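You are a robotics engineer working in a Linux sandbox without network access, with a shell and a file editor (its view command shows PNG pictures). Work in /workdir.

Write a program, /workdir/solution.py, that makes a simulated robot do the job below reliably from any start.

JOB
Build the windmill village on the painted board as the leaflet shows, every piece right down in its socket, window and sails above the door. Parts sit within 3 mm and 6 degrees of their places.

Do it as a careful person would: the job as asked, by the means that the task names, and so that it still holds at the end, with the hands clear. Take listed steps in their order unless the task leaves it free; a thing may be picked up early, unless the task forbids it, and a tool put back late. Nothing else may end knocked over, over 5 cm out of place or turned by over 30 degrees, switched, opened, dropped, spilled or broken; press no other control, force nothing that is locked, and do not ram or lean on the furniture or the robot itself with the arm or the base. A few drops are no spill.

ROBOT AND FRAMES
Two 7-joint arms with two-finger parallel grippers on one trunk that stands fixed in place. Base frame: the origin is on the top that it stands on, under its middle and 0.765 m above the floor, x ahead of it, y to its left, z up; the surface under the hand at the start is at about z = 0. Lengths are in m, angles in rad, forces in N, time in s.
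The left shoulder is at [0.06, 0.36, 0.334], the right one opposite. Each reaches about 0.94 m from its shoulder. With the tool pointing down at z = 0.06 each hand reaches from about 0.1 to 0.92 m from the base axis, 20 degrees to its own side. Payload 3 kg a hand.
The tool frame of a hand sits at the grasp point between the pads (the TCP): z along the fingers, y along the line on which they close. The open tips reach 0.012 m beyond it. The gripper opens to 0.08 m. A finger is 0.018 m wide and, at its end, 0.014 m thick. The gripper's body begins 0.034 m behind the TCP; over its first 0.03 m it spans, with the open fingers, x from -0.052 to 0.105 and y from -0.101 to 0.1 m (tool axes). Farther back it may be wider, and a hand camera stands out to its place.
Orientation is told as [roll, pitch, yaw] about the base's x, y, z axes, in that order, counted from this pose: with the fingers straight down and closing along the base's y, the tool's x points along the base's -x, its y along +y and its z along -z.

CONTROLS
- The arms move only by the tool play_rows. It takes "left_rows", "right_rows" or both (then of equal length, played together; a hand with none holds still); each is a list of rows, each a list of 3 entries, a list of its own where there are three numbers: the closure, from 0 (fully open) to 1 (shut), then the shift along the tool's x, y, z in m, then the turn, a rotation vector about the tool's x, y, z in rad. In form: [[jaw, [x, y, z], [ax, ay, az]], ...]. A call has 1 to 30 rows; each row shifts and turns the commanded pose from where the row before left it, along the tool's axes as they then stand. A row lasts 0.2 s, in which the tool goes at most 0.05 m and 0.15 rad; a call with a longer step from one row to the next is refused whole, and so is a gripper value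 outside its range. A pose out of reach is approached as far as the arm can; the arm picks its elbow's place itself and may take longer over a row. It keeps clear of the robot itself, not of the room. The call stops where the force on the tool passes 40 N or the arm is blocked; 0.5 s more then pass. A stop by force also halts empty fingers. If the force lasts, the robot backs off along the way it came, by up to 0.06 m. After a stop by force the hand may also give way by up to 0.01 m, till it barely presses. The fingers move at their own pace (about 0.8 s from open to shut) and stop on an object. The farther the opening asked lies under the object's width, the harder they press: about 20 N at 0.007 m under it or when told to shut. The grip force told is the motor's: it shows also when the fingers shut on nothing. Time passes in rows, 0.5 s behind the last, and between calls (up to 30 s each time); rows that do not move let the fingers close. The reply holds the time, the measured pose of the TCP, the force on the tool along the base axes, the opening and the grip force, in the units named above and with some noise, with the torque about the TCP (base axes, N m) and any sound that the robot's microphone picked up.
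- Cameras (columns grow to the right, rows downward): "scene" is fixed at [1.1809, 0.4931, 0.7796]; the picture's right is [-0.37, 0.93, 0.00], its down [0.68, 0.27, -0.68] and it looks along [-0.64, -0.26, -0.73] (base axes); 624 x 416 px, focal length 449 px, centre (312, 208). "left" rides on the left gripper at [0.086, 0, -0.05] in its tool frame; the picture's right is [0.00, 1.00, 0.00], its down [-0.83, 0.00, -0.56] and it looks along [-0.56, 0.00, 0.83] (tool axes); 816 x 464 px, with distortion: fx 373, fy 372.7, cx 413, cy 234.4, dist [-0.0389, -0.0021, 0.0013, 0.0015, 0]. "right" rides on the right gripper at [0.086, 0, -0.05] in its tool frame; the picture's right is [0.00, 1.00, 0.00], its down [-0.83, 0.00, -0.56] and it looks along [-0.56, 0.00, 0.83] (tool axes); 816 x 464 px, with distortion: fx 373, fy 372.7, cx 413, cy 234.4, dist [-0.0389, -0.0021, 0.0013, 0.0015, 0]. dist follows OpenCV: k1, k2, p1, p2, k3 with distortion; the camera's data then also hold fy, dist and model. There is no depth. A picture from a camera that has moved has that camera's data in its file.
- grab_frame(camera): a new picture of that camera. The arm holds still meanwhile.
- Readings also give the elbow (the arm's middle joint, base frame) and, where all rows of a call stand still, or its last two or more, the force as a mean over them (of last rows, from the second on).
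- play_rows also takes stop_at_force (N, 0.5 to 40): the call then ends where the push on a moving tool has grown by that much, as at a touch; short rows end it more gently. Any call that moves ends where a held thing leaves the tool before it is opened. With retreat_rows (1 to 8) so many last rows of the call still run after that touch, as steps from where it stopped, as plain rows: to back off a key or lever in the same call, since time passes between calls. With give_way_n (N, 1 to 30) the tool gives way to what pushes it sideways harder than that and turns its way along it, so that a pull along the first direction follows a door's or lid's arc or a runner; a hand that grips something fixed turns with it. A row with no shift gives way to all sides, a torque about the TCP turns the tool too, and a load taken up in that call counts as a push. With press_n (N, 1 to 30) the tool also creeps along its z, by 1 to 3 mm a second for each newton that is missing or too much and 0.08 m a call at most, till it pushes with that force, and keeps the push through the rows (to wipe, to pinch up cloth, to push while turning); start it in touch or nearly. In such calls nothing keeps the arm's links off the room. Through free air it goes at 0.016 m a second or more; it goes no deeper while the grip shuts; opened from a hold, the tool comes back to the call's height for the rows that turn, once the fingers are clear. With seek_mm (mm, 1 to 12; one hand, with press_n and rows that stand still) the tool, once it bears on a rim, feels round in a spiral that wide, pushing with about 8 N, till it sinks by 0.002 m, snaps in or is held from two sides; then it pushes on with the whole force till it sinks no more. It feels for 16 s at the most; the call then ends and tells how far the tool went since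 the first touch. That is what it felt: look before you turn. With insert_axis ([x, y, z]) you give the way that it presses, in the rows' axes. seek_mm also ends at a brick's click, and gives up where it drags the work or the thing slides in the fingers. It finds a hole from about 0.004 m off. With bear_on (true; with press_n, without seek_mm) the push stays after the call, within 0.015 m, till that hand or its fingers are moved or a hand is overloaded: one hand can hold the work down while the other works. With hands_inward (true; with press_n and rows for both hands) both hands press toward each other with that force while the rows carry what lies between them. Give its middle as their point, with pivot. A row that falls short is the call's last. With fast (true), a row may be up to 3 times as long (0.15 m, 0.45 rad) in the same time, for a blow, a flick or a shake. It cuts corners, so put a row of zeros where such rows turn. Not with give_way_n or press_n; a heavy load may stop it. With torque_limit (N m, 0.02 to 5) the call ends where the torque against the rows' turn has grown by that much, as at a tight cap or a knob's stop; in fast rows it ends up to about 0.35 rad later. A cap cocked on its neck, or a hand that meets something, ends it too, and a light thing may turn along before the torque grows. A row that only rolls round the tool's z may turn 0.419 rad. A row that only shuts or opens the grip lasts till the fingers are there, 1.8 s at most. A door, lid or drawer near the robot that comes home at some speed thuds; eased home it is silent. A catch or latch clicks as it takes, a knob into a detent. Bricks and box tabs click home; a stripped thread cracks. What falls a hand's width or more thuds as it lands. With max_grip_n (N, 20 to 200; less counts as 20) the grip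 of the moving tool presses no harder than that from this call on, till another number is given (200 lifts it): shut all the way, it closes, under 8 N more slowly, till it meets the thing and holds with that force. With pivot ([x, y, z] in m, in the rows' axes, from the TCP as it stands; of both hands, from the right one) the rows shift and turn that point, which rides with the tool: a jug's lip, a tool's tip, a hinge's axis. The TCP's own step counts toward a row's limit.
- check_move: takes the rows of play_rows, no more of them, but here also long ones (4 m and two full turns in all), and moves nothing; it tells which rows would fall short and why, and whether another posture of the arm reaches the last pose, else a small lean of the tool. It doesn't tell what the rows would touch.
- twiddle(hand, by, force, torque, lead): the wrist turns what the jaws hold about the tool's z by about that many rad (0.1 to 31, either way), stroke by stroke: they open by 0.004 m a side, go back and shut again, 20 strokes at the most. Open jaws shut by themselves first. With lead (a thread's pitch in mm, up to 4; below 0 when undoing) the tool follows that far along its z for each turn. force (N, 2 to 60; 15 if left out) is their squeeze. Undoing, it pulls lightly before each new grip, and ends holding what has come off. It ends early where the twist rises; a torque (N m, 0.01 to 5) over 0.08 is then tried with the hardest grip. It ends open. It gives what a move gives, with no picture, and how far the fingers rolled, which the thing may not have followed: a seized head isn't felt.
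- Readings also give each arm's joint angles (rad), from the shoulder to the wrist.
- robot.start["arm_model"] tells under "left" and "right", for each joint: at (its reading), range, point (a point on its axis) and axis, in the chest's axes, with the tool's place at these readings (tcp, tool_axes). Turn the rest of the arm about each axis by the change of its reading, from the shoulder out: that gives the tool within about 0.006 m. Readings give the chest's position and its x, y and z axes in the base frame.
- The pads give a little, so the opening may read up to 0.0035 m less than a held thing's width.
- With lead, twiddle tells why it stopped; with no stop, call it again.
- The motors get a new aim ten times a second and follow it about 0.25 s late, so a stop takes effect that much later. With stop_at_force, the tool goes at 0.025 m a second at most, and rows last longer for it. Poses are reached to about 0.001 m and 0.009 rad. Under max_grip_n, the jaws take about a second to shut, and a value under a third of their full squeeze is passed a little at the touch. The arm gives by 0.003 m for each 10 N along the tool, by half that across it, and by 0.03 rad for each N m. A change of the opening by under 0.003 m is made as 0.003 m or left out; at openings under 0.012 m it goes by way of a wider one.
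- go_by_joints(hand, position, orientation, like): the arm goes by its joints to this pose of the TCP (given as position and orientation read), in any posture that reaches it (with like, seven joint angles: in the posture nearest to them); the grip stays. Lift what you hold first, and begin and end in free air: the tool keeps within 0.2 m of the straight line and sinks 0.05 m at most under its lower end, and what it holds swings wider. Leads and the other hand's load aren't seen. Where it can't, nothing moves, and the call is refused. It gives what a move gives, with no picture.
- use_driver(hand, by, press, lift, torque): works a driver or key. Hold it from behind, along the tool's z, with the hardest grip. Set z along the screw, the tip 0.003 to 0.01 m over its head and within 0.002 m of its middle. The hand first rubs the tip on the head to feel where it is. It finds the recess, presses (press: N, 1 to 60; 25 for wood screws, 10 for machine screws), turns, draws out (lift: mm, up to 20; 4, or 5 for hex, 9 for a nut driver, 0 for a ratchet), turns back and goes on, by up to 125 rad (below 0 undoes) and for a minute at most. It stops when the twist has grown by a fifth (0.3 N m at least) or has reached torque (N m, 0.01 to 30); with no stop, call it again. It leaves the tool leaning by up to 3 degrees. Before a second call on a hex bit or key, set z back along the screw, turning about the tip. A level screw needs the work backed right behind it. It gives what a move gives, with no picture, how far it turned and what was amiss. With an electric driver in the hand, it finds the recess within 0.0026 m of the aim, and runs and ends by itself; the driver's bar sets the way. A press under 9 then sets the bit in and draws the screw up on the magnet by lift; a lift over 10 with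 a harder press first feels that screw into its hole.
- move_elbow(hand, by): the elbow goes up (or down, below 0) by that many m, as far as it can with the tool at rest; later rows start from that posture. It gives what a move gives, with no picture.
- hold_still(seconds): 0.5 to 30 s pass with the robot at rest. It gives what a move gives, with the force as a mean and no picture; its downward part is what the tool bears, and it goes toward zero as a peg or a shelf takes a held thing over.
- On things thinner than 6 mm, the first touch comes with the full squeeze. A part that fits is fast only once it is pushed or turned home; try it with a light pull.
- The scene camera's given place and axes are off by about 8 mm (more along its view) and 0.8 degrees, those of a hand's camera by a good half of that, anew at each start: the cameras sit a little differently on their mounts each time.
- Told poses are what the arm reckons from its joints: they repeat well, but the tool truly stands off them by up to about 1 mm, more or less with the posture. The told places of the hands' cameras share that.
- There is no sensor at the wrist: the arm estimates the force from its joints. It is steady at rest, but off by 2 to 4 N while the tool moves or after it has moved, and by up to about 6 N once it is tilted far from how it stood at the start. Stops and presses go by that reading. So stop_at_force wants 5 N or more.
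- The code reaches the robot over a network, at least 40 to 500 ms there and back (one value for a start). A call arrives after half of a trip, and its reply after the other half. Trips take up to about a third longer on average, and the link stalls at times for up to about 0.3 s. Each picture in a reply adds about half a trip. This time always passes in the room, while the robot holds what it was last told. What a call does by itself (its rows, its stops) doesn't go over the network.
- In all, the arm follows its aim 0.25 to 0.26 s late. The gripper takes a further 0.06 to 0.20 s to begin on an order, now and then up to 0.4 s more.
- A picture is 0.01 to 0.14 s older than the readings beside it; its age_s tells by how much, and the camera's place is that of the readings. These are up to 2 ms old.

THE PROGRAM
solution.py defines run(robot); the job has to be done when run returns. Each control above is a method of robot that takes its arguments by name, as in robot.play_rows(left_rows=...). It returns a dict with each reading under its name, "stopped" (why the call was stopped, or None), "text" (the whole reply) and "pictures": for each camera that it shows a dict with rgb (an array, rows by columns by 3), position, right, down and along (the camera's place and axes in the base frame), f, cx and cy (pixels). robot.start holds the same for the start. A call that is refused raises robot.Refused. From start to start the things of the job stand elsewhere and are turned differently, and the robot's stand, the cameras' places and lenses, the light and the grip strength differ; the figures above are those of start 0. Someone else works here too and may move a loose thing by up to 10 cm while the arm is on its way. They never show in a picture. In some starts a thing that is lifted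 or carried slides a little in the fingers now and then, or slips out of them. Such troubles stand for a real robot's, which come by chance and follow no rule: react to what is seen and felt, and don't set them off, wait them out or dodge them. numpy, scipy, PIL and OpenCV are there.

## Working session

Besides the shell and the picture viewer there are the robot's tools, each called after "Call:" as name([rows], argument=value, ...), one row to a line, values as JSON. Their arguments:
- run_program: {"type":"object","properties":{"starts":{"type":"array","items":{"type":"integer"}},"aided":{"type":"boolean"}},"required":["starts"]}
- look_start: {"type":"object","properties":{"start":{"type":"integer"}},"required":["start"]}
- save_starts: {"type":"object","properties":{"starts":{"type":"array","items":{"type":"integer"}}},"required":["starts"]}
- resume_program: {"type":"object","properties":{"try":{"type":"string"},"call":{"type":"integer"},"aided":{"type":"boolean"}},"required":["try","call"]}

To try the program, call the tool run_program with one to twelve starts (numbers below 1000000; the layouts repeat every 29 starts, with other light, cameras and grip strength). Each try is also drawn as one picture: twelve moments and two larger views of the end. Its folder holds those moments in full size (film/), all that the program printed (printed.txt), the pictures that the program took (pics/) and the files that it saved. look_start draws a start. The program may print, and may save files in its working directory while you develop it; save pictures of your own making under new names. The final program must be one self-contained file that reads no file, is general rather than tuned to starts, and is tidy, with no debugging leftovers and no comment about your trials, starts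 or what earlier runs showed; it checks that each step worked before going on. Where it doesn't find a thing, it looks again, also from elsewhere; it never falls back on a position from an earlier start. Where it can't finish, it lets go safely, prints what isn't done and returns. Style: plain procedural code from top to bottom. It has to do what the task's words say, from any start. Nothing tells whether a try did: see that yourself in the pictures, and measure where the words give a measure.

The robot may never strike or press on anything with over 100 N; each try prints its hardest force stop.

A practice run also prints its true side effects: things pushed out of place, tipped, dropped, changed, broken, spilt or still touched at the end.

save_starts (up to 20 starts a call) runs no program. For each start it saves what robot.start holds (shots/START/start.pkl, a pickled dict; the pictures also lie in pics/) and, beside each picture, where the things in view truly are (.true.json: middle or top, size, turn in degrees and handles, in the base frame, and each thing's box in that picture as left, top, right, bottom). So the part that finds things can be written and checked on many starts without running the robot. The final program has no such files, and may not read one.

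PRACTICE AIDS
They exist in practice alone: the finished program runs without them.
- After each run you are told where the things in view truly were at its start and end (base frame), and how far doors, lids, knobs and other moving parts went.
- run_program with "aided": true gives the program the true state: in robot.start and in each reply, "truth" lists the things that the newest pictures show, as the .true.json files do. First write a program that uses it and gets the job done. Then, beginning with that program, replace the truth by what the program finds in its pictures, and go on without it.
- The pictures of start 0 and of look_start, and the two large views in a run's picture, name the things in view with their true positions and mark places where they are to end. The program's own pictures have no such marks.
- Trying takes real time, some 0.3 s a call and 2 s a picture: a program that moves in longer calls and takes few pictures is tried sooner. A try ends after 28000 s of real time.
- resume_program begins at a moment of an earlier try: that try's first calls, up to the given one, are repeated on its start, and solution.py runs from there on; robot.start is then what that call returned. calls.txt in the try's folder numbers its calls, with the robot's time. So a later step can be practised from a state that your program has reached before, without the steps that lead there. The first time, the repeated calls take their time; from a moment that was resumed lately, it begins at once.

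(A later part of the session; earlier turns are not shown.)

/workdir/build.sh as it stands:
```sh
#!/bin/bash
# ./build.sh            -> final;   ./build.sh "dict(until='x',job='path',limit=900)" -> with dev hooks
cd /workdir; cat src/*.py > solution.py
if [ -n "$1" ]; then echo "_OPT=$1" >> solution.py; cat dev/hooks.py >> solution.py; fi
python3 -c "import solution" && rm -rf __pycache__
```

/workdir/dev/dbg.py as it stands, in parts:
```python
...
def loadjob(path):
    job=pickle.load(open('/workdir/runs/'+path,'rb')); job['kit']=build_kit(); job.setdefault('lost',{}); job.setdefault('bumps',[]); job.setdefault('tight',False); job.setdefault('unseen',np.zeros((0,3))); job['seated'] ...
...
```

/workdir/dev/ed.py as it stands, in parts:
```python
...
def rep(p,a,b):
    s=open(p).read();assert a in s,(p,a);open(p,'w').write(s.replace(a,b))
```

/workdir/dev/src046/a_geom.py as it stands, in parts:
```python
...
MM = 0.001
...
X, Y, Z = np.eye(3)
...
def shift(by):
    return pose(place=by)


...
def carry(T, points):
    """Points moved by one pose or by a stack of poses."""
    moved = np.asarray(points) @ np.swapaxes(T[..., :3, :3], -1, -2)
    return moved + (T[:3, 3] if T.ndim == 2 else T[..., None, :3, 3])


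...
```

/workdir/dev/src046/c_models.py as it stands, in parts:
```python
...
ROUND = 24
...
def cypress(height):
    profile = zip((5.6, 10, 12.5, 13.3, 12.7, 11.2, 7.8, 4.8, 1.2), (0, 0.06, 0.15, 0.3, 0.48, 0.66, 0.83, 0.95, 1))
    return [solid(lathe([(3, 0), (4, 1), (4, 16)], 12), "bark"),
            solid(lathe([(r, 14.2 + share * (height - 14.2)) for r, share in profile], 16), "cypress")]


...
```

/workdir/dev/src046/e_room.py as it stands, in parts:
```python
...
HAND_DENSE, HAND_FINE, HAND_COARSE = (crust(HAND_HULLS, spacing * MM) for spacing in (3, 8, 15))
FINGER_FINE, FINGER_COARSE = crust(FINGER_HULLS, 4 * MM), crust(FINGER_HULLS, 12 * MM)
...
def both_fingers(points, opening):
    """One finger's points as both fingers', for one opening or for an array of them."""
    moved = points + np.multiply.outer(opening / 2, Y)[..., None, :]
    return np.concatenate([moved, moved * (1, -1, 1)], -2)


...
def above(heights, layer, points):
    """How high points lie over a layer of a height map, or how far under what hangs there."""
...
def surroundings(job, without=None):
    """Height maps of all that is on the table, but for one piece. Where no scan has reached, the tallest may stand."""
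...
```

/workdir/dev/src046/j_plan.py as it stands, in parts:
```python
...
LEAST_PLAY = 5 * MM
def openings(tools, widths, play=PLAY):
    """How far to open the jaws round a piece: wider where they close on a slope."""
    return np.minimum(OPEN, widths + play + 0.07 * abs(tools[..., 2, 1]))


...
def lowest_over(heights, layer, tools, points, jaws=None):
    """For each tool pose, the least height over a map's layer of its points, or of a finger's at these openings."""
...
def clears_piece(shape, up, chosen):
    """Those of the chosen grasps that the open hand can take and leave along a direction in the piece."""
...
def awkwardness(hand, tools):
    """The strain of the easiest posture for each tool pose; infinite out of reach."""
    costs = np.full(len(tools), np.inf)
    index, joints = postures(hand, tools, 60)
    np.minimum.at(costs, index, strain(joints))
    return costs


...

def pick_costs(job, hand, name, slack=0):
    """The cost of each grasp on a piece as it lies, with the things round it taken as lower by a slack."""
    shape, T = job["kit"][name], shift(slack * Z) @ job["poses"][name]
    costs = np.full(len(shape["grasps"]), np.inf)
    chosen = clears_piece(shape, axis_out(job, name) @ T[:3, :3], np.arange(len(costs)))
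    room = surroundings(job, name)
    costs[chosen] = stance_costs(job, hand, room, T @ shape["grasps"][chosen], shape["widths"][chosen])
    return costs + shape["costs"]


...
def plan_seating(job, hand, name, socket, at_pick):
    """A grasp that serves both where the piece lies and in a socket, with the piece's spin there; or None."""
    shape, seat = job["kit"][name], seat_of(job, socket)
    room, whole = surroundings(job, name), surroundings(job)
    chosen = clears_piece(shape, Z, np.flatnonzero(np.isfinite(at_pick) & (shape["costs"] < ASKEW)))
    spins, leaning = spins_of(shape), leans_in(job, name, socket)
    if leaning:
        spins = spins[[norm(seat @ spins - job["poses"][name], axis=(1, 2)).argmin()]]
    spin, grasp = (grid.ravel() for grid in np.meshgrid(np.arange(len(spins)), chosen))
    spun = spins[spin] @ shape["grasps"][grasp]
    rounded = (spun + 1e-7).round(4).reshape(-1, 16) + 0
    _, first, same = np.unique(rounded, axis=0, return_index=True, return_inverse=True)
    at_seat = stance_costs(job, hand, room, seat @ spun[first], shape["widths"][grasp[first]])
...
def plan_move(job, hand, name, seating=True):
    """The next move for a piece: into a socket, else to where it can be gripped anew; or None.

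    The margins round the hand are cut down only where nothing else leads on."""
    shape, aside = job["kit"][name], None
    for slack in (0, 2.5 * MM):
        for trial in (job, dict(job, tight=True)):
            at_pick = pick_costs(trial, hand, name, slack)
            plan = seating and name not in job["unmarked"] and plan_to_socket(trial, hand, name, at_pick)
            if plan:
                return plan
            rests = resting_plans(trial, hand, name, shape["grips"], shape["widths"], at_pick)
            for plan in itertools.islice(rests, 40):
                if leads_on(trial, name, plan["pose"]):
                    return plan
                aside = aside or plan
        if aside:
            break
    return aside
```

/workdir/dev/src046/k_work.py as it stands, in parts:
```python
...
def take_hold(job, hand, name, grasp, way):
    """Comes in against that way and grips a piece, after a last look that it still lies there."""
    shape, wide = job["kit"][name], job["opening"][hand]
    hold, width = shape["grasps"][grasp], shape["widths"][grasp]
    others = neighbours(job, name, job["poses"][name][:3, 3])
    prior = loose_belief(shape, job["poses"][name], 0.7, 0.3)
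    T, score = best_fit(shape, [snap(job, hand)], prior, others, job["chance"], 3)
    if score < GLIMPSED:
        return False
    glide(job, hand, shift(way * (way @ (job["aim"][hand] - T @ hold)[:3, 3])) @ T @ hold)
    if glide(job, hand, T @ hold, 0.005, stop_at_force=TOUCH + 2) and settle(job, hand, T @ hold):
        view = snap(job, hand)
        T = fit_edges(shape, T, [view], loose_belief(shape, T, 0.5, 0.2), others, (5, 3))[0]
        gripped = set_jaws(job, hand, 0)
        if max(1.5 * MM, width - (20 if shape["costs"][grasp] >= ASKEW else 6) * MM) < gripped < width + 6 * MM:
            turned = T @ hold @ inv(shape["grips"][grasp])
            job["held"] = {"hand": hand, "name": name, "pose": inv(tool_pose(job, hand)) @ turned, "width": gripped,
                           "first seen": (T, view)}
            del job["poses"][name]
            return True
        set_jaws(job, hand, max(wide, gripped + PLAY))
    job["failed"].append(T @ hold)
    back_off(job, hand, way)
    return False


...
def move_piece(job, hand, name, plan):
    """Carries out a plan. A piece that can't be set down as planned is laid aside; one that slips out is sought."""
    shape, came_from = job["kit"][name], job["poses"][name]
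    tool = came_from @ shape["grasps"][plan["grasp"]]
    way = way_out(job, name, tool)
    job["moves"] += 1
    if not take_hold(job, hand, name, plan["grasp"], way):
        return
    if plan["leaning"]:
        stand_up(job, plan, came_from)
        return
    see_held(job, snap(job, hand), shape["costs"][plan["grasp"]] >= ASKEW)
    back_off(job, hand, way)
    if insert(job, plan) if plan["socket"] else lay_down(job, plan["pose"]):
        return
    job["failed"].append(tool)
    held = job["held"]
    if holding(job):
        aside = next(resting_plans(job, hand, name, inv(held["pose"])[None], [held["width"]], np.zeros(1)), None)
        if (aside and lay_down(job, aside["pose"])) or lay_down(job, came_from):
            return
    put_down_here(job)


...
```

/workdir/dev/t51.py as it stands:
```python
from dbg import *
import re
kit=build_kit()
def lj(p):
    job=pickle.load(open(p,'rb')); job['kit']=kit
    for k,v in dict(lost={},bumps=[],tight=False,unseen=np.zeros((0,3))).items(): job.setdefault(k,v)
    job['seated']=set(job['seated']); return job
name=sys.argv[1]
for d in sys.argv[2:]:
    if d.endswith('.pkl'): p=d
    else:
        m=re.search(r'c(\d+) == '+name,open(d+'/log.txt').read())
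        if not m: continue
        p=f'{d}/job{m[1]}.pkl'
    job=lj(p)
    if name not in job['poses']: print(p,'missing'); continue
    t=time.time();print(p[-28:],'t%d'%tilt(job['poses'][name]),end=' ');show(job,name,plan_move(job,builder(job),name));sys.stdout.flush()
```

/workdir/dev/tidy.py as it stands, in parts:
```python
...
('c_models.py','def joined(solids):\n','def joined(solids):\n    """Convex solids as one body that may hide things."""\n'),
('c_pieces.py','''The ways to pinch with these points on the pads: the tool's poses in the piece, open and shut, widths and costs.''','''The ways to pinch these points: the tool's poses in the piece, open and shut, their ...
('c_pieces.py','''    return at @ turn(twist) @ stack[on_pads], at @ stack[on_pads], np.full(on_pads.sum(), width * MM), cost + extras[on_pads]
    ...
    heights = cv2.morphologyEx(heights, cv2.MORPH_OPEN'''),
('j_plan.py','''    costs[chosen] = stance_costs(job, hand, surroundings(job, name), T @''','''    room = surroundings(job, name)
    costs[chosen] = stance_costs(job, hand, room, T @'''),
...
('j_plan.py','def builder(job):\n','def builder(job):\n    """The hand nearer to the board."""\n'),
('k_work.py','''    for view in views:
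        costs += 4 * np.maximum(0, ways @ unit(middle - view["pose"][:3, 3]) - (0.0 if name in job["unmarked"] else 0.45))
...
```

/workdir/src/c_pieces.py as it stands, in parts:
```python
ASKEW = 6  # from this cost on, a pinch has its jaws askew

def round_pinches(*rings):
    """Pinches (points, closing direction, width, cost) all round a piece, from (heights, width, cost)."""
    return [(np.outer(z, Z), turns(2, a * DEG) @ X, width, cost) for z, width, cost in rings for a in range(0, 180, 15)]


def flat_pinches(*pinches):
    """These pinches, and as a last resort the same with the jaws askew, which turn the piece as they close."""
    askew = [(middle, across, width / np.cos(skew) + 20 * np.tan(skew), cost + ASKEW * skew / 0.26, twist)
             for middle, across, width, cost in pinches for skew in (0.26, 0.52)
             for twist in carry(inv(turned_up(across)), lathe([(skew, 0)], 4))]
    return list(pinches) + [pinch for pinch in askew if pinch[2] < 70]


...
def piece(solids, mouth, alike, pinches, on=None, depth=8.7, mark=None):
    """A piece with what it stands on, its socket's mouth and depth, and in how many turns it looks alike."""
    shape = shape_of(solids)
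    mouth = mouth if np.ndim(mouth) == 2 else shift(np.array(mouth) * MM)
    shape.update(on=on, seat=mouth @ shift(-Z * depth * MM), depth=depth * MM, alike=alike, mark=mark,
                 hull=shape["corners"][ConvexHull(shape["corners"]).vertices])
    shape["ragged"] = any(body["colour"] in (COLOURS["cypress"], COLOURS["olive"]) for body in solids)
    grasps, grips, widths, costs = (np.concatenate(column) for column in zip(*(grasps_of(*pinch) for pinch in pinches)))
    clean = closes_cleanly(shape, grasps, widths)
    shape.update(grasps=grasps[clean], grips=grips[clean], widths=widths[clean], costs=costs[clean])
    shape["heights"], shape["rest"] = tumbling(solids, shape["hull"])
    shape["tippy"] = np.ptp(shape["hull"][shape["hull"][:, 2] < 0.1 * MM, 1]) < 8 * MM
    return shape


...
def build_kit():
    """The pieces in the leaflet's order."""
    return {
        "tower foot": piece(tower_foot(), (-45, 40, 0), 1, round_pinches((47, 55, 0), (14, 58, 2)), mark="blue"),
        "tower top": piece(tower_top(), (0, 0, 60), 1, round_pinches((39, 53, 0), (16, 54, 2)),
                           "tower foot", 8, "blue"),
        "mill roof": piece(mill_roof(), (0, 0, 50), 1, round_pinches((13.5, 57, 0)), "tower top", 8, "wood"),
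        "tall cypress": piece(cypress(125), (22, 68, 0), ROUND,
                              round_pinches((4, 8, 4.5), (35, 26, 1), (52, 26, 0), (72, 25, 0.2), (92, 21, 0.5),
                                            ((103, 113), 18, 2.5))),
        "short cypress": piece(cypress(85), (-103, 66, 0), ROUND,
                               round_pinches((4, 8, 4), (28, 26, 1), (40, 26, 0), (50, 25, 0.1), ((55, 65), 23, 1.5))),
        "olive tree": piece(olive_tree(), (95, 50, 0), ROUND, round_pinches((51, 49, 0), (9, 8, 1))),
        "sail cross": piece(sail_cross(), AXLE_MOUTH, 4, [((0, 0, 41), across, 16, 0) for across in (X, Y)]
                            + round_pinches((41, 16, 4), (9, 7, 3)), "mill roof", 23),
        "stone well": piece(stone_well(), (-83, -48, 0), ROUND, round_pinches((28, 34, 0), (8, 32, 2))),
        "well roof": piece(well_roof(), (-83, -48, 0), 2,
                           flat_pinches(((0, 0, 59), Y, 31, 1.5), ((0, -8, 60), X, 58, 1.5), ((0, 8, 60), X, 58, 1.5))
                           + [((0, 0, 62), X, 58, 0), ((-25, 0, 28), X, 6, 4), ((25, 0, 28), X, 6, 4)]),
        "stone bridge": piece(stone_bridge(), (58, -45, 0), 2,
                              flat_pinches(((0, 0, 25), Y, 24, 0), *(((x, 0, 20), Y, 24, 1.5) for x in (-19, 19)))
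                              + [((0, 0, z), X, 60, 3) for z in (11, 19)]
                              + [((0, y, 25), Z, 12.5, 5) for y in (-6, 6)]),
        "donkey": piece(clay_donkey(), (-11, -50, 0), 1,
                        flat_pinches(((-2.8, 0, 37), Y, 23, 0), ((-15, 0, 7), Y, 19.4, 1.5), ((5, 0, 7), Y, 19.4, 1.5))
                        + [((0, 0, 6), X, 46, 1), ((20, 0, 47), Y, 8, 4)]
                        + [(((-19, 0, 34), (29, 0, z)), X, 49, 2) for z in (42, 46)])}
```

View /workdir/v/a.png

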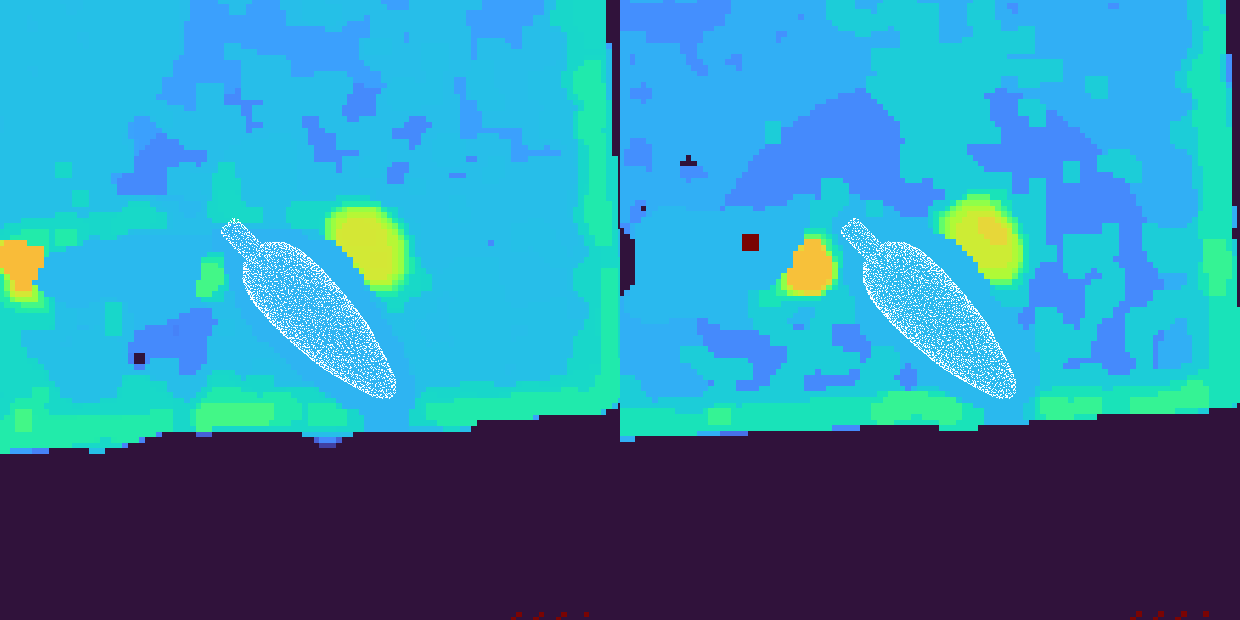

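```bash
cd /workdir/dev && cat > t55.py <<'E'
from dbg import *
name='short cypress'
for p in sys.argv[1:]:
  job=loadjob(p);print(p);hand='left';T=job['poses'][name]
  for z,w in ((60,23),(64,23),(68,22.5)):
    shape=job['kit'][name]=piece(cypress(85), (-103, 66, 0), ROUND,round_pinches((z,w,0)))
    room=surroundings(job,name)
    ch=clears_piece(shape,Z@T[:3,:3],np.arange(len(shape['grasps'])));tools=T@shape['grasps'][ch];ws=shape['widths'][ch]
    nar=openings(tools,ws,LEAST_PLAY)
    P=above(room['fine'],0,carry(tools,both_fingers(FINGER_FINE,nar)))*1000;n=P.shape[1]//2
    side=tools[:,0,1]>0
    a,b=P[:,:n].min(1),P[:,n:].min(1);fh,fr=np.where(side,a,b),np.where(side,b,a)
    h=lowest_over(room['fine'],1,tools,HAND_FINE)*1000
    m=np.minimum(np.minimum(fh,fr),h-2);o=np.argsort(-m)[:6]
    aw=awkwardness(hand,tools[o])
    for k,w_ in zip(o,aw): print('  z',z,'at',(shape['grasps'][ch[k],:3,3]*1000).round(1),'open %.0f holder %.1f rim %.1f hand %.1f awk %.1f'%(nar[k]*1000,fh[k],fr[k],h[k],w_),'toolz',tools[k,:3,2].round(2),'x',tools[k,:3,0].round(1))
E
python3 t55.py 043_start129/noplan710.pkl 043_start129/noplan802.pkl; sed -n '/^def scan/,/^def /p' ../src/h_stereo.py
```

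```text
043_start129/noplan710.pkl
  z 60 at [ 8.5  0.  60. ] open 37 holder -3.9 rim -3.6 hand -0.4 awk inf toolz [ 0.03  0.16 -0.99] x [-0.7  0.7  0.1]
  z 60 at [ 8.4  0.  61.1] open 37 holder -2.7 rim -4.3 hand 5.8 awk inf toolz [-0.06  0.25 -0.97] x [-0.7  0.7  0.2]
  z 60 at [ 8.2  0.  62.2] open 37 holder -1.5 rim -4.4 hand 15.4 awk inf toolz [-0.15  0.34 -0.93] x [-0.7  0.7  0.3]
  z 60 at [ 6.  0. 60.] open 37 holder -6.4 rim -6.0 hand -2.9 awk inf toolz [ 0.03  0.16 -0.99] x [-0.7  0.7  0.1]
  z 60 at [ 5.9  0.  60.8] open 37 holder -5.1 rim -6.8 hand 3.7 awk inf toolz [-0.06  0.25 -0.97] x [-0.7  0.7  0.2]
  z 60 at [ 5.8  0.  61.6] open 37 holder -3.8 rim -8.6 hand 12.8 awk inf toolz [-0.15  0.34 -0.93] x [-0.7  0.7  0.3]
  z 64 at [ 8.5  0.  64. ] open 37 holder -2.6 rim -3.9 hand -1.8 awk inf toolz [ 0.03  0.16 -0.99] x [-0.7  0.7  0.1]
  z 64 at [ 8.4 -0.  62.9] open 37 holder -3.7 rim -4.1 hand 10.1 awk inf toolz [ 0.12  0.06 -0.99] x [ 0.7 -0.7  0. ]
  z 64 at [ 8.4  0.  65.1] open 37 holder -1.3 rim -4.7 hand 5.4 awk inf toolz [-0.06  0.25 -0.97] x [-0.7  0.7  0.2]
  z 64 at [ 6.  0. 64.] open 37 holder -5.0 rim -6.4 hand -4.2 awk inf toolz [ 0.03  0.16 -0.99] x [-0.7  0.7  0.1]
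  z 64 at [ 7.9 -2.1 66.2] open 37 holder -6.8 rim 0.0 hand 25.0 awk inf toolz [-0.33  0.16 -0.93] x [-0.6  0.7  0.3]
  z 64 at [ 5.9  0.  64.8] open 37 holder -3.8 rim -7.1 hand 3.0 awk inf toolz [-0.06  0.25 -0.97] x [-0.7  0.7  0.2]
  z 68 at [ 8.1 -2.2 69.1] open 37 holder -2.4 rim 0.6 hand 20.7 awk inf toolz [-0.25  0.07 -0.97] x [-0.7  0.7  0.2]
  z 68 at [ 8.2 -2.2 68. ] open 37 holder -3.4 rim 1.7 hand 5.3 awk inf toolz [-0.16 -0.02 -0.99] x [-0.7  0.7  0.1]
  z 68 at [ 7.9 -2.1 70.2] open 37 holder -3.4 rim -0.4 hand 24.6 awk inf toolz [-0.33  0.16 -0.93] x [-0.6  0.7  0.3]
  z 68 at [ 8.1 -2.2 66.9] open 37 holder -4.6 rim 2.7 hand 32.4 awk inf toolz [-0.07 -0.12 -0.99] x [ 0.7 -0.7  0. ]
  z 68 at [ 5.7 -1.5 68.8] open 37 holder -4.8 rim -1.8 hand 18.3 awk inf toolz [-0.25  0.07 -0.97] x [-0.7  0.7  0.2]
  z 68 at [ 8.1 -2.2 66.9] open 37 holder -4.6 rim 2.9 hand -3.0 awk inf toolz [-0.07 -0.12 -0.99] x [-0.7  0.7 -0. ]
043_start129/noplan802.pkl
  z 60 at [ 8.5  0.  60. ] open 37 holder -1.6 rim -5.0 hand -1.3 awk inf toolz [ 0.03  0.16 -0.99] x [-0.7  0.7  0.1]
  z 60 at [ 8.4  0.  61.1] open 37 holder -0.4 rim -5.8 hand 5.2 awk inf toolz [-0.06  0.25 -0.97] x [-0.7  0.7  0.2]
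  z 60 at [ 8.2  0.  62.2] open 37 holder 0.9 rim -6.8 hand 15.2 awk inf toolz [-0.15  0.34 -0.93] x [-0.7  0.7  0.3]
  z 60 at [ 6.  0. 60.] open 37 holder -4.0 rim -7.5 hand -3.8 awk inf toolz [ 0.03  0.16 -0.99] x [-0.7  0.7  0.1]
  z 60 at [ 8.1 -2.2 61.1] open 37 holder -8.0 rim 0.0 hand 15.9 awk inf toolz [-0.24  0.07 -0.97] x [-0.7  0.7  0.2]
  z 60 at [ 5.9  0.  60.8] open 37 holder -2.8 rim -8.2 hand 3.2 awk inf toolz [-0.06  0.25 -0.97] x [-0.7  0.7  0.2]
  z 64 at [ 7.9 -2.1 66.2] open 37 holder -2.9 rim -1.3 hand 25.5 awk inf toolz [-0.33  0.17 -0.93] x [-0.6  0.7  0.3]
  z 64 at [ 8.1 -2.2 65.1] open 37 holder -3.7 rim -0.3 hand 14.3 awk inf toolz [-0.24  0.07 -0.97] x [-0.7  0.7  0.2]
  z 64 at [ 8.2 -2.2 64. ] open 37 holder -3.9 rim 0.7 hand 6.3 awk inf toolz [-0.15 -0.02 -0.99] x [-0.7  0.7  0.1]
  z 64 at [ 8.2 -2.2 64. ] open 37 holder -3.9 rim 0.7 hand 32.7 awk inf toolz [-0.15 -0.02 -0.99] x [ 0.7 -0.7 -0.1]
  z 64 at [ 7.9 -2.1 61.8] open 37 holder -4.3 rim 1.9 hand 2.2 awk inf toolz [ 0.03 -0.21 -0.98] x [-0.7  0.7 -0.2]
  z 64 at [ 7.9 -2.1 61.8] open 37 holder -4.3 rim 1.8 hand 27.6 awk inf toolz [ 0.03 -0.21 -0.98] x [ 0.7 -0.7  0.2]
  z 68 at [ 8.1 -2.2 66.9] open 36 holder -1.6 rim 1.2 hand 32.9 awk inf toolz [-0.06 -0.11 -0.99] x [ 0.7 -0.7  0. ]
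  z 68 at [ 8.2 -2.2 68. ] open 36 holder -2.1 rim 0.3 hand 4.9 awk inf toolz [-0.15 -0.02 -0.99] x [-0.7  0.7  0.1]
  z 68 at [ 7.9 -2.1 65.8] open 36 holder -2.7 rim 0.6 hand 27.2 awk inf toolz [ 0.03 -0.21 -0.98] x [ 0.7 -0.7  0.2]
  z 68 at [ 8.1 -2.2 69.1] open 36 holder -3.2 rim -0.7 hand 19.7 awk inf toolz [-0.24  0.07 -0.97] x [-0.7  0.7  0.2]
  z 68 at [ 7.6 -2.  64.7] open 36 holder -3.8 rim -0.4 hand 9.2 awk 4.2 toolz [ 0.12 -0.29 -0.95] x [ 0.7 -0.7  0.3]
  z 68 at [ 7.1 -1.9 63.7] open 36 holder -3.8 rim -1.8 hand 19.2 awk 0.1 toolz [ 0.21 -0.38 -0.9 ] x [-0.7  0.6 -0.4]
def scan(job, hand, target):
    """Views of the table round a point from above, and the coloured points that they give; or None."""
    room = surroundings(job)
    cameras = camera_poses(target, bearings((60, 70, 80, 90)), (0.3, 0.35))
    costs = 20 * (1 + cameras[:, 2, 2]) + 15 * norm(cameras[:, :3, 3] - target, axis=1)
    if not bring_camera(job, hand, cameras, costs, room):
        return None
    views = cross_of_views(job, hand, room, 0.035)
    height = views[0]["pose"][2, 3]
    cloud = sweep(views, [shift(Z * (height - 1 / nearness))
                          for nearness in np.linspace(1 / (height + 0.012), 1 / (height - 0.14), 130)])
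    cloud = cloud[norm(cloud[:, :2] - target[:2], axis=1) < 0.27]
    return views, off_robot(job, hand, cloud[thin_out(cloud[:, :3], 1.5 * MM)], 0.004)
```

```bash
cd /workdir/dev && grep -n "ASKEW" ../src/*.py && python3 - <<'E'
from ed import *
rep('c_pieces.py','ASKEW = 6  # from this cost on, a pinch has its jaws askew','SHAKY = 6  # from this cost on, a pinch serves only to lay a piece elsewhere')
rep('c_pieces.py','cost + ASKEW * skew','cost + SHAKY * skew')
rep('c_pieces.py','''        "tall cypress": piece(cypress(125), (22, 68, 0), ROUND,
                              round_pinches((4, 8, 4.5), (35, 26, 1), (52, 26, 0), (72, 25, 0.2), (92, 21, 0.5),
                                            ((103, 113), 18, 2.5))),
        "short cypress": piece(cypress(85), (-103, 66, 0), ROUND,
                               round_pinches((4, 8, 4), (28, 26, 1), (40, 26, 0), (50, 25, 0.1), ((55, 65), 23, 1.5))),
''','''        "tall cypress": piece(cypress(125), (22, 68, 0), ROUND,
                              round_pinches((35, 26, 1), (52, 26, 0), (72, 25, 0.2), (92, 21, 0.5),
                                            (4, 8, SHAKY), (106, 19, SHAKY + 2))),
        "short cypress": piece(cypress(85), (-103, 66, 0), ROUND,
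                               round_pinches((28, 26, 1), (40, 26, 0), (50, 25, 0.1), ((55, 65), 23, 1.5),
                                             (4, 8, SHAKY), (68, 22, SHAKY + 2))),
''')
rep('c_pieces.py','''    shape["heights"], shape["rest"] = tumbling''','''    shape["askew"] = abs(shape["grasps"] - shape["grips"]).max((1, 2)) > 0.01
    shape["heights"], shape["rest"] = tumbling''')
rep('j_plan.py','shape["costs"] < ASKEW','shape["costs"] < SHAKY')
rep('k_work.py','shape["costs"][grasp] >= ASKEW','shape["askew"][grasp]')
rep('k_work.py','shape["costs"][plan["grasp"]] >= ASKEW','shape["askew"][plan["grasp"]]')
rep('j_plan.py','''def pick_costs(job, hand, name, slack=0):
    """The cost of each grasp on a piece as it lies, with the things round it taken as lower by a slack."""
    shape, T = job["kit"][name], shift(slack * Z) @ job["poses"][name]''','''def pick_costs(job, hand, name, slack=0):
    """The cost of each grasp on a piece as it lies, with the scanned heights round it taken as lower by a slack."""
    shape, T = job["kit"][name], job["poses"][name]''')
rep('j_plan.py','''    room = surroundings(job, name)
    costs[chosen] = stance_costs''','''    room = surroundings(dict(job, clutter=job["clutter"] - slack * Z), name)
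    costs[chosen] = stance_costs''')
rep('j_plan.py','for slack in (0, 2.5 * MM):','for slack in (0, 2.5 * MM, 5 * MM):')
E
grep -n "ASKEW" ../src/*.py; awk 'length>120' ../src/*.py; time python3 t51.py 'short cypress' ../runs/043_start127/noplan448.pkl ../runs/043_start129/noplan{710,802}.pkl ../runs/043_start{125,129,194} ../runs/045_start142; python3 ../tab.py | grep -A1 "short cyp" | tail -1 | tr '|' '\n' | awk '$8>45{printf "%s |", $0}'
```

```text
../src/c_pieces.py:1:ASKEW = 6  # from this cost on, a pinch has its jaws askew
../src/c_pieces.py:11:    askew = [(middle, across, width / np.cos(skew) + 20 * np.tan(skew), cost + ASKEW * skew / 0.26, twist)
../src/j_plan.py:170:    chosen = clears_piece(shape, Z, np.flatnonzero(np.isfinite(at_pick) & (shape["costs"] < ASKEW)))
../src/k_work.py:220:        if max(1.5 * MM, width - (20 if shape["costs"][grasp] >= ASKEW else 6) * MM) < gripped < width + 6 * MM:
../src/k_work.py:401:    see_held(job, snap(job, hand), shape["costs"][plan["grasp"]] >= ASKEW)
s/043_start127/noplan448.pkl t95 short cypress -> rest [527.85 346.56] t98 w 8 at [ 2.8  -0.75  4.78] tilts 21 22
s/043_start129/noplan710.pkl t95 short cypress -> rest [545.64 404.35] t98 w 26 at [ 8.43  0.   38.89] tilts 8 0
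s/043_start129/noplan802.pkl t95 short cypress -> rest [467.02 383.28] t98 w 26 at [ 8.43  0.   38.89] tilts 8 0
runs/043_start125/job474.pkl t96 short cypress -> rest [587.98 326.98] t98 w 8 at [ 5.75 -1.54  3.22] tilts 3 0
runs/043_start129/job702.pkl t94 short cypress -> rest [509.15 425.42] t98 w 26 at [ 8.43  0.   38.89] tilts 13 0
runs/043_start194/job473.pkl t96 short cypress -> rest [ 721.95 -113.01] t98 w 8 at [ 2.87 -0.77  3.61] tilts 5 0
runs/045_start142/job547.pkl t95 short cypress -> rest [492.25 331.56] t90 w 8 at [ 5.6  -1.5   5.55] tilts 20 15
real	0m59.861s
user	0m58.900s
sys	0m1.332s
Traceback (most recent call last):
  File "/workdir/dev/../tab.py", line 2, in <module>
    S=sorted(int(s) for s in os.listdir('shots'))
                             ~~~~~~~~~~^^^^^^^^^
FileNotFoundError: [Errno 2] No such file or directory: 'shots'
```

```bash
cd /workdir && python3 -c "print([(s,s%29) for s in (448,477,506,463,492,444,446,461)])" && ./build.sh "dict(limit=1500,quiet=2,total=4200,hard=2,until='olive tree',per={463:dict(until=None),492:dict(until=None)})"
```

```text
[(448, 13), (477, 13), (506, 13), (463, 28), (492, 28), (444, 9), (446, 11), (461, 26)]
```

Call:
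run_program(starts=[448,477,506,463,492,444,446,461])

```text
start 448: the program ran to its end; ended at 1156 s after 876 calls; force stops 0; side effects: none; picture: runs/047_start448/film.png
truly, at the start (base frame, m): painted village board middle [0.549, 0.183, 0.01], turned -180.0 degrees; mill tower foot middle [0.755, 0.406, 0.038], turned -142.0 degrees; mill tower top middle [0.86, 0.369, 0.033], turned 35.0 degrees; well roof middle [0.771, 0.221, 0.046], turned -177.0 degrees; mill roof middle [0.759, 0.307, 0.034], turned -117.0 degrees; sail cross middle [0.317, 0.326, 0.03], turned 179.0 degrees; tall cypress middle [0.35, 0.208, 0.071], turned 179.0 degrees; stone well middle [0.621, 0.334, 0.016], turned -172.0 degrees; stone bridge middle [0.239, 0.43, 0.024], turned -166.0 degrees; little olive tree middle [0.265, 0.118, 0.034], turned -139.0 degrees; clay donkey middle [0.34, 0.437, 0.037], turned 164.0 degrees; short cypress middle [0.844, 0.204, 0.02], turned 44.0 degrees; windmill leaflet middle [0.52, -0.036, 0.133], turned 178.0 degrees; flower bunch middle [0.926, -0.019, 0.254], turned 90.0 degrees; flower jug middle [0.946, -0.001, 0.101], turned 40.0 degrees; village piece tray middle [0.282, 0.319, 0.014], turned 179.0 degrees
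truly, at the end (base frame, m): painted village board middle [0.549, 0.183, 0.01], turned -180.0 degrees; mill tower foot middle [0.594, 0.148, 0.04], turned -180.0 degrees; mill tower top middle [0.595, 0.142, 0.087], turned 180.0 degrees; well roof middle [0.771, 0.221, 0.046], turned -177.0 degrees; mill roof middle [0.595, 0.146, 0.13], turned -180.0 degrees; sail cross middle [0.317, 0.326, 0.03], turned 179.0 degrees; tall cypress middle [0.527, 0.115, 0.073], turned 56.0 degrees; stone well middle [0.621, 0.334, 0.016], turned -172.0 degrees; stone bridge middle [0.239, 0.43, 0.024], turned -166.0 degrees; little olive tree middle [0.265, 0.118, 0.034], turned -139.0 degrees; clay donkey middle [0.34, 0.437, 0.037], turned 164.0 degrees; short cypress middle [0.652, 0.117, 0.053], turned 168.0 degrees; windmill leaflet middle [0.52, -0.036, 0.133], turned 178.0 degrees; flower jug middle [0.946, -0.001, 0.101], turned 40.0 degrees; village piece tray middle [0.827, 0.314, 0.012], turned -177.0 degrees; flower bunch middle [0.926, -0.019, 0.254], turned 90.0 degrees

start 477: the program ran to its end; ended at 1133 s after 649 calls; force stops 0; side effects: none; picture: runs/047_start477/film.png
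truly, at the start (base frame, m): painted village board middle [0.549, 0.183, 0.01], turned 180.0 degrees; mill tower foot middle [0.755, 0.406, 0.038], turned -142.0 degrees; mill tower top middle [0.86, 0.369, 0.033], turned 35.0 degrees; well roof middle [0.772, 0.221, 0.046], turned -177.0 degrees; mill roof middle [0.759, 0.307, 0.034], turned -117.0 degrees; sail cross middle [0.317, 0.326, 0.03], turned 179.0 degrees; tall cypress middle [0.35, 0.208, 0.071], turned 179.0 degrees; stone well middle [0.621, 0.334, 0.016], turned -172.0 degrees; stone bridge middle [0.239, 0.43, 0.024], turned -166.0 degrees; little olive tree middle [0.265, 0.118, 0.034], turned -139.0 degrees; clay donkey middle [0.34, 0.437, 0.037], turned 164.0 degrees; short cypress middle [0.844, 0.204, 0.02], turned 44.0 degrees; windmill leaflet middle [0.52, -0.036, 0.133], turned 178.0 degrees; flower bunch middle [0.926, -0.019, 0.254], turned 90.0 degrees; village piece tray middle [0.282, 0.319, 0.014], turned 179.0 degrees; flower jug middle [0.946, -0.001, 0.101], turned 40.0 degrees
truly, at the end (base frame, m): painted village board middle [0.549, 0.183, 0.01], turned -180.0 degrees; mill tower foot middle [0.594, 0.148, 0.04], turned -179.0 degrees; mill tower top middle [0.595, 0.143, 0.087], turned -177.0 degrees; well roof middle [0.767, 0.219, 0.046], turned -178.0 degrees; mill roof middle [0.595, 0.147, 0.13], turned -180.0 degrees; sail cross middle [0.317, 0.326, 0.03], turned 179.0 degrees; tall cypress middle [0.527, 0.115, 0.073], turned 65.0 degrees; stone well middle [0.621, 0.334, 0.016], turned -172.0 degrees; stone bridge middle [0.239, 0.43, 0.024], turned -166.0 degrees; little olive tree middle [0.265, 0.118, 0.034], turned -139.0 degrees; clay donkey middle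 [0.34, 0.437, 0.037], turned 164.0 degrees; short cypress middle [0.652, 0.117, 0.053], turned 166.0 degrees; village piece tray middle [0.824, 0.311, 0.012], turned -178.0 degrees; windmill leaflet middle [0.52, -0.036, 0.133], turned 178.0 degrees; flower jug middle [0.946, -0.001, 0.101], turned 40.0 degrees; flower bunch middle [0.926, -0.019, 0.254], turned 90.0 degrees

start 506: the program ran to its end; ended at 865 s after 659 calls; force stops 0; side effects: none; picture: runs/047_start506/film.png
truly, at the start (base frame, m): painted village board middle [0.549, 0.183, 0.01], turned 180.0 degrees; mill tower foot middle [0.755, 0.406, 0.038], turned -142.0 degrees; mill tower top middle [0.86, 0.369, 0.033], turned 35.0 degrees; well roof middle [0.772, 0.221, 0.046], turned -177.0 degrees; mill roof middle [0.759, 0.307, 0.034], turned -117.0 degrees; sail cross middle [0.317, 0.326, 0.03], turned 179.0 degrees; tall cypress middle [0.35, 0.208, 0.071], turned 179.0 degrees; stone well middle [0.621, 0.334, 0.016], turned -172.0 degrees; stone bridge middle [0.239, 0.43, 0.024], turned -166.0 degrees; little olive tree middle [0.265, 0.118, 0.034], turned -139.0 degrees; clay donkey middle [0.34, 0.437, 0.037], turned 164.0 degrees; short cypress middle [0.844, 0.204, 0.02], turned 44.0 degrees; windmill leaflet middle [0.52, -0.036, 0.133], turned 178.0 degrees; flower bunch middle [0.926, -0.019, 0.254], turned 90.0 degrees; village piece tray middle [0.282, 0.319, 0.014], turned 179.0 degrees
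truly, at the end (base frame, m): painted village board middle [0.549, 0.183, 0.01], turned 180.0 degrees; mill tower foot middle [0.594, 0.147, 0.04], turned -180.0 degrees; mill tower top middle [0.594, 0.142, 0.087], turned -180.0 degrees; well roof middle [0.774, 0.221, 0.046], turned -177.0 degrees; mill roof middle [0.595, 0.146, 0.13], turned 180.0 degrees; tall cypress middle [0.527, 0.115, 0.073], turned 54.0 degrees; stone well middle [0.621, 0.334, 0.016], turned -172.0 degrees; stone bridge middle [0.239, 0.43, 0.024], turned -166.0 degrees; little olive tree middle [0.265, 0.118, 0.034], turned -139.0 degrees; clay donkey middle [0.34, 0.437, 0.037], turned 164.0 degrees; short cypress middle [0.652, 0.117, 0.053], turned -71.0 degrees; village piece tray middle [0.829, 0.315, 0.012], turned -177.0 degrees; windmill leaflet middle [0.52, -0.036, 0.133], turned 178.0 degrees; flower jug middle [0.946, -0.001, 0.101], turned 40.0 degrees; flower bunch middle [0.926, -0.019, 0.254], turned 90.0 degrees; village piece tray middle [0.282, 0.319, 0.014], turned 179.0 degrees

start 463: the program ran to its end; ended at 1292 s after 978 calls; force stops 0; side effects: none; picture: runs/047_start463/film.png
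truly, at the start (base frame, m): painted village board middle [0.549, 0.183, 0.01], turned -180.0 degrees; mill tower foot middle [0.615, 0.407, 0.03], turned -6.0 degrees; mill tower top middle [0.86, 0.415, 0.033], turned 130.0 degrees; well roof middle [0.773, 0.406, 0.023], turned 173.0 degrees; mill roof middle [0.737, 0.3, 0.034], turned -173.0 degrees; sail cross middle [0.317, 0.326, 0.03], turned 179.0 degrees; tall cypress middle [0.35, 0.208, 0.071], turned 179.0 degrees; stone well middle [0.844, 0.32, 0.024], turned -150.0 degrees; stone bridge middle [0.204, 0.281, 0.024], turned 25.0 degrees; little olive tree middle [0.209, 0.196, 0.042], turned -31.0 degrees; clay donkey middle [0.34, 0.437, 0.037], turned 164.0 degrees; short cypress middle [0.812, 0.216, 0.02], turned 139.0 degrees; windmill leaflet middle [0.525, -0.057, 0.133], turned 176.0 degrees; village piece tray middle [0.282, 0.319, 0.014], turned 179.0 degrees; flower bunch middle [0.926, -0.019, 0.254], turned 90.0 degrees
truly, at the end (base frame, m): painted village board middle [0.549, 0.183, 0.01], turned -180.0 degrees; mill tower foot middle [0.595, 0.148, 0.04], turned 180.0 degrees; mill tower top middle [0.594, 0.143, 0.087], turned -180.0 degrees; well roof middle [0.632, 0.231, 0.046], turned 0.0 degrees; mill roof middle [0.594, 0.146, 0.13], turned -179.0 degrees; sail cross middle [0.593, 0.177, 0.133], turned 91.0 degrees; tall cypress middle [0.527, 0.115, 0.073], turned 118.0 degrees; stone well middle [0.633, 0.231, 0.026], turned 66.0 degrees; stone bridge middle [0.491, 0.228, 0.026], turned -180.0 degrees; little olive tree middle [0.454, 0.133, 0.044], turned -140.0 degrees; clay donkey middle [0.556, 0.233, 0.039], turned -180.0 degrees; short cypress middle [0.652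, 0.117, 0.053], turned -55.0 degrees
The village is built.

start 492: the program ran to its end; ended at 1415 s after 1170 calls; force stops 0; side effects: none; picture: runs/047_start492/film.png
truly, at the start (base frame, m): painted village board middle [0.549, 0.183, 0.01], turned -180.0 degrees; mill tower foot middle [0.615, 0.407, 0.03], turned -6.0 degrees; mill tower top middle [0.86, 0.415, 0.033], turned 130.0 degrees; well roof middle [0.773, 0.406, 0.023], turned 173.0 degrees; mill roof middle [0.737, 0.3, 0.034], turned -173.0 degrees; sail cross middle [0.317, 0.326, 0.03], turned 179.0 degrees; tall cypress middle [0.35, 0.208, 0.071], turned 179.0 degrees; stone well middle [0.844, 0.32, 0.024], turned -150.0 degrees; stone bridge middle [0.204, 0.281, 0.024], turned 25.0 degrees; little olive tree middle [0.209, 0.196, 0.042], turned -31.0 degrees; clay donkey middle [0.34, 0.437, 0.037], turned 164.0 degrees; short cypress middle [0.812, 0.216, 0.02], turned 139.0 degrees; windmill leaflet middle [0.525, -0.057, 0.133], turned 176.0 degrees; flower bunch middle [0.926, -0.019, 0.254], turned 90.0 degrees; flower jug middle [0.946, -0.001, 0.101], turned 40.0 degrees; village piece tray middle [0.282, 0.319, 0.014], turned 179.0 degrees
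truly, at the end (base frame, m): painted village board middle [0.549, 0.183, 0.01], turned -180.0 degrees; mill tower foot middle [0.595, 0.148, 0.04], turned -180.0 degrees; mill tower top middle [0.595, 0.143, 0.087], turned 180.0 degrees; well roof middle [0.632, 0.23, 0.046], turned 0.0 degrees; mill roof middle [0.595, 0.146, 0.13], turned 180.0 degrees; sail cross middle [0.594, 0.177, 0.133], turned 103.0 degrees; tall cypress middle [0.527, 0.116, 0.073], turned 109.0 degrees; stone well middle [0.632, 0.231, 0.026], turned 79.0 degrees; stone bridge middle [0.491, 0.228, 0.026], turned 179.0 degrees; little olive tree middle [0.454, 0.133, 0.044], turned -121.0 degrees; clay donkey middle [0.556, 0.233, 0.039], turned 180.0 degrees; short cypress middle [0.652, 0.117, 0.053], turned -55.0 degrees
The village is built.

start 444: the program ran to its end; ended at 712 s after 529 calls; force stops 0; side effects: none; picture: runs/047_start444/film.png
truly, at the start (base frame, m): painted village board middle [0.549, 0.183, 0.01], turned -180.0 degrees; mill tower foot middle [0.612, 0.458, 0.03], turned -113.0 degrees; mill tower top middle [0.855, 0.404, 0.033], turned 130.0 degrees; well roof middle [0.796, 0.208, 0.026], turned 30.0 degrees; mill roof middle [0.747, 0.305, 0.034], turned -120.0 degrees; sail cross middle [0.317, 0.326, 0.03], turned 179.0 degrees; tall cypress middle [0.35, 0.208, 0.071], turned 179.0 degrees; stone well middle [0.847, 0.324, 0.024], turned 179.0 degrees; stone bridge middle [0.239, 0.43, 0.024], turned -166.0 degrees; little olive tree middle [0.245, 0.154, 0.034], turned 8.0 degrees; clay donkey middle [0.34, 0.437, 0.037], turned 164.0 degrees; short cypress middle [0.671, 0.379, 0.012], turned -152.0 degrees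; windmill leaflet middle [0.519, -0.074, 0.133], turned 174.0 degrees; village piece tray middle [0.282, 0.319, 0.014], turned 179.0 degrees; flower bunch middle [0.926, -0.019, 0.254], turned 90.0 degrees; flower jug middle [0.946, -0.001, 0.101], turned 40.0 degrees
truly, at the end (base frame, m): painted village board middle [0.549, 0.183, 0.01], turned -180.0 degrees; mill tower foot middle [0.595, 0.148, 0.04], turned 180.0 degrees; mill tower top middle [0.594, 0.143, 0.087], turned 180.0 degrees; well roof middle [0.796, 0.208, 0.026], turned 30.0 degrees; mill roof middle [0.594, 0.147, 0.13], turned -180.0 degrees; sail cross middle [0.317, 0.326, 0.03], turned 179.0 degrees; tall cypress middle [0.527, 0.115, 0.073], turned 77.0 degrees; stone well middle [0.847, 0.324, 0.024], turned 179.0 degrees; stone bridge middle [0.239, 0.43, 0.024], turned -166.0 degrees; little olive tree middle [0.245, 0.154, 0.034], turned 8.0 degrees; clay donkey middle [0.34, 0.437, 0.037], turned 164.0 degrees; short cypress middle [0.652, 0.117, 0.053], turned -57.0 degrees; village piece tray middle [0.815, 0.308, 0.012], turned -180.0 degrees; windmill leaflet middle [0.519, -0.074, 0.133], turned 174.0 degrees; flower jug middle [0.946, -0.001, 0.101], turned 40.0 degrees; flower bunch middle [0.926, -0.019, 0.254], turned 90.0 degrees

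start 446: the program ran to its end; ended at 690 s after 530 calls; force stops 0; side effects: none; picture: runs/047_start446/film.png
truly, at the start (base frame, m): painted village board middle [0.549, 0.183, 0.01], turned -180.0 degrees; mill tower foot middle [0.618, 0.38, 0.03], turned 22.0 degrees; mill tower top middle [0.862, 0.346, 0.033], turned 3.0 degrees; well roof middle [0.731, 0.265, 0.023], turned 92.0 degrees; mill roof middle [0.773, 0.378, 0.034], turned -156.0 degrees; sail cross middle [0.23, 0.297, 0.03], turned -27.0 degrees; tall cypress middle [0.35, 0.208, 0.071], turned 179.0 degrees; stone well middle [0.789, 0.27, 0.024], turned 68.0 degrees; stone bridge middle [0.246, 0.464, 0.02], turned -121.0 degrees; little olive tree middle [0.201, 0.117, 0.034], turned 110.0 degrees; clay donkey middle [0.34, 0.437, 0.037], turned 164.0 degrees; short cypress middle [0.864, 0.244, 0.02], turned -99.0 degrees; windmill leaflet middle [0.554, -0.057, 0.133], turned 172.0 degrees; village piece tray middle [0.282, 0.319, 0.014], turned 179.0 degrees; flower bunch middle [0.926, -0.019, 0.254], turned 90.0 degrees
truly, at the end (base frame, m): painted village board middle [0.549, 0.183, 0.01], turned -180.0 degrees; mill tower foot middle [0.594, 0.148, 0.04], turned 180.0 degrees; mill tower top middle [0.595, 0.143, 0.087], turned -179.0 degrees; well roof middle [0.731, 0.265, 0.023], turned 92.0 degrees; mill roof middle [0.595, 0.146, 0.13], turned -180.0 degrees; sail cross middle [0.23, 0.297, 0.03], turned -27.0 degrees; tall cypress middle [0.527, 0.115, 0.073], turned 71.0 degrees; stone well middle [0.789, 0.27, 0.024], turned 68.0 degrees; stone bridge middle [0.246, 0.463, 0.02], turned -121.0 degrees; little olive tree middle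 [0.201, 0.117, 0.034], turned 110.0 degrees; clay donkey middle [0.34, 0.437, 0.037], turned 164.0 degrees; short cypress middle [0.652, 0.117, 0.053], turned -40.0 degrees; village piece tray middle [0.822, 0.307, 0.012], turned 179.0 degrees; windmill leaflet middle [0.554, -0.057, 0.133], turned 172.0 degrees; flower jug middle [0.946, -0.001, 0.101], turned 40.0 degrees; flower bunch middle [0.926, -0.019, 0.254], turned 90.0 degrees

start 461: the program ran to its end; ended at 980 s after 607 calls; force stops 0; side effects: none; picture: runs/047_start461/film.png
truly, at the start (base frame, m): painted village board middle [0.549, 0.183, 0.01], turned -180.0 degrees; mill tower foot middle [0.668, 0.451, 0.03], turned -11.0 degrees; mill tower top middle [0.864, 0.401, 0.033], turned 129.0 degrees; well roof middle [0.653, 0.353, 0.036], turned 146.0 degrees; mill roof middle [0.776, 0.302, 0.034], turned -146.0 degrees; sail cross middle [0.246, 0.296, 0.03], turned 98.0 degrees; tall cypress middle [0.35, 0.208, 0.071], turned 179.0 degrees; stone well middle [0.857, 0.307, 0.024], turned 179.0 degrees; stone bridge middle [0.211, 0.433, 0.024], turned 99.0 degrees; little olive tree middle [0.243, 0.126, 0.034], turned -59.0 degrees; clay donkey middle [0.34, 0.437, 0.037], turned 164.0 degrees; short cypress middle [0.87, 0.258, 0.02], turned -112.0 degrees; windmill leaflet middle [0.548, -0.078, 0.133], turned 178.0 degrees; flower bunch middle [0.926, -0.019, 0.254], turned 90.0 degrees; flower jug middle [0.946, -0.001, 0.101], turned 40.0 degrees; village piece tray middle [0.282, 0.319, 0.014], turned 179.0 degrees
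truly, at the end (base frame, m): painted village board middle [0.549, 0.183, 0.01], turned -180.0 degrees; mill tower foot middle [0.594, 0.148, 0.04], turned -180.0 degrees; mill tower top middle [0.594, 0.143, 0.087], turned -180.0 degrees; well roof middle [0.653, 0.353, 0.036], turned 146.0 degrees; mill roof middle [0.595, 0.147, 0.13], turned -180.0 degrees; sail cross middle [0.246, 0.296, 0.03], turned 98.0 degrees; tall cypress middle [0.527, 0.116, 0.073], turned 108.0 degrees; stone well middle [0.857, 0.307, 0.024], turned 179.0 degrees; stone bridge middle [0.211, 0.433, 0.024], turned 99.0 degrees; little olive tree middle [0.243, 0.126, 0.034], turned -59.0 degrees; clay donkey middle [0.34, 0.437, 0.037], turned 164.0 degrees; short cypress middle [0.652, 0.118, 0.053], turned -44.0 degrees; windmill leaflet middle [0.548, -0.078, 0.133], turned 178.0 degrees; village piece tray middle [0.822, 0.307, 0.012], turned 179.0 degrees; flower jug middle [0.946, -0.001, 0.101], turned 40.0 degrees; flower bunch middle [0.926, -0.019, 0.254], turned 90.0 degrees
```

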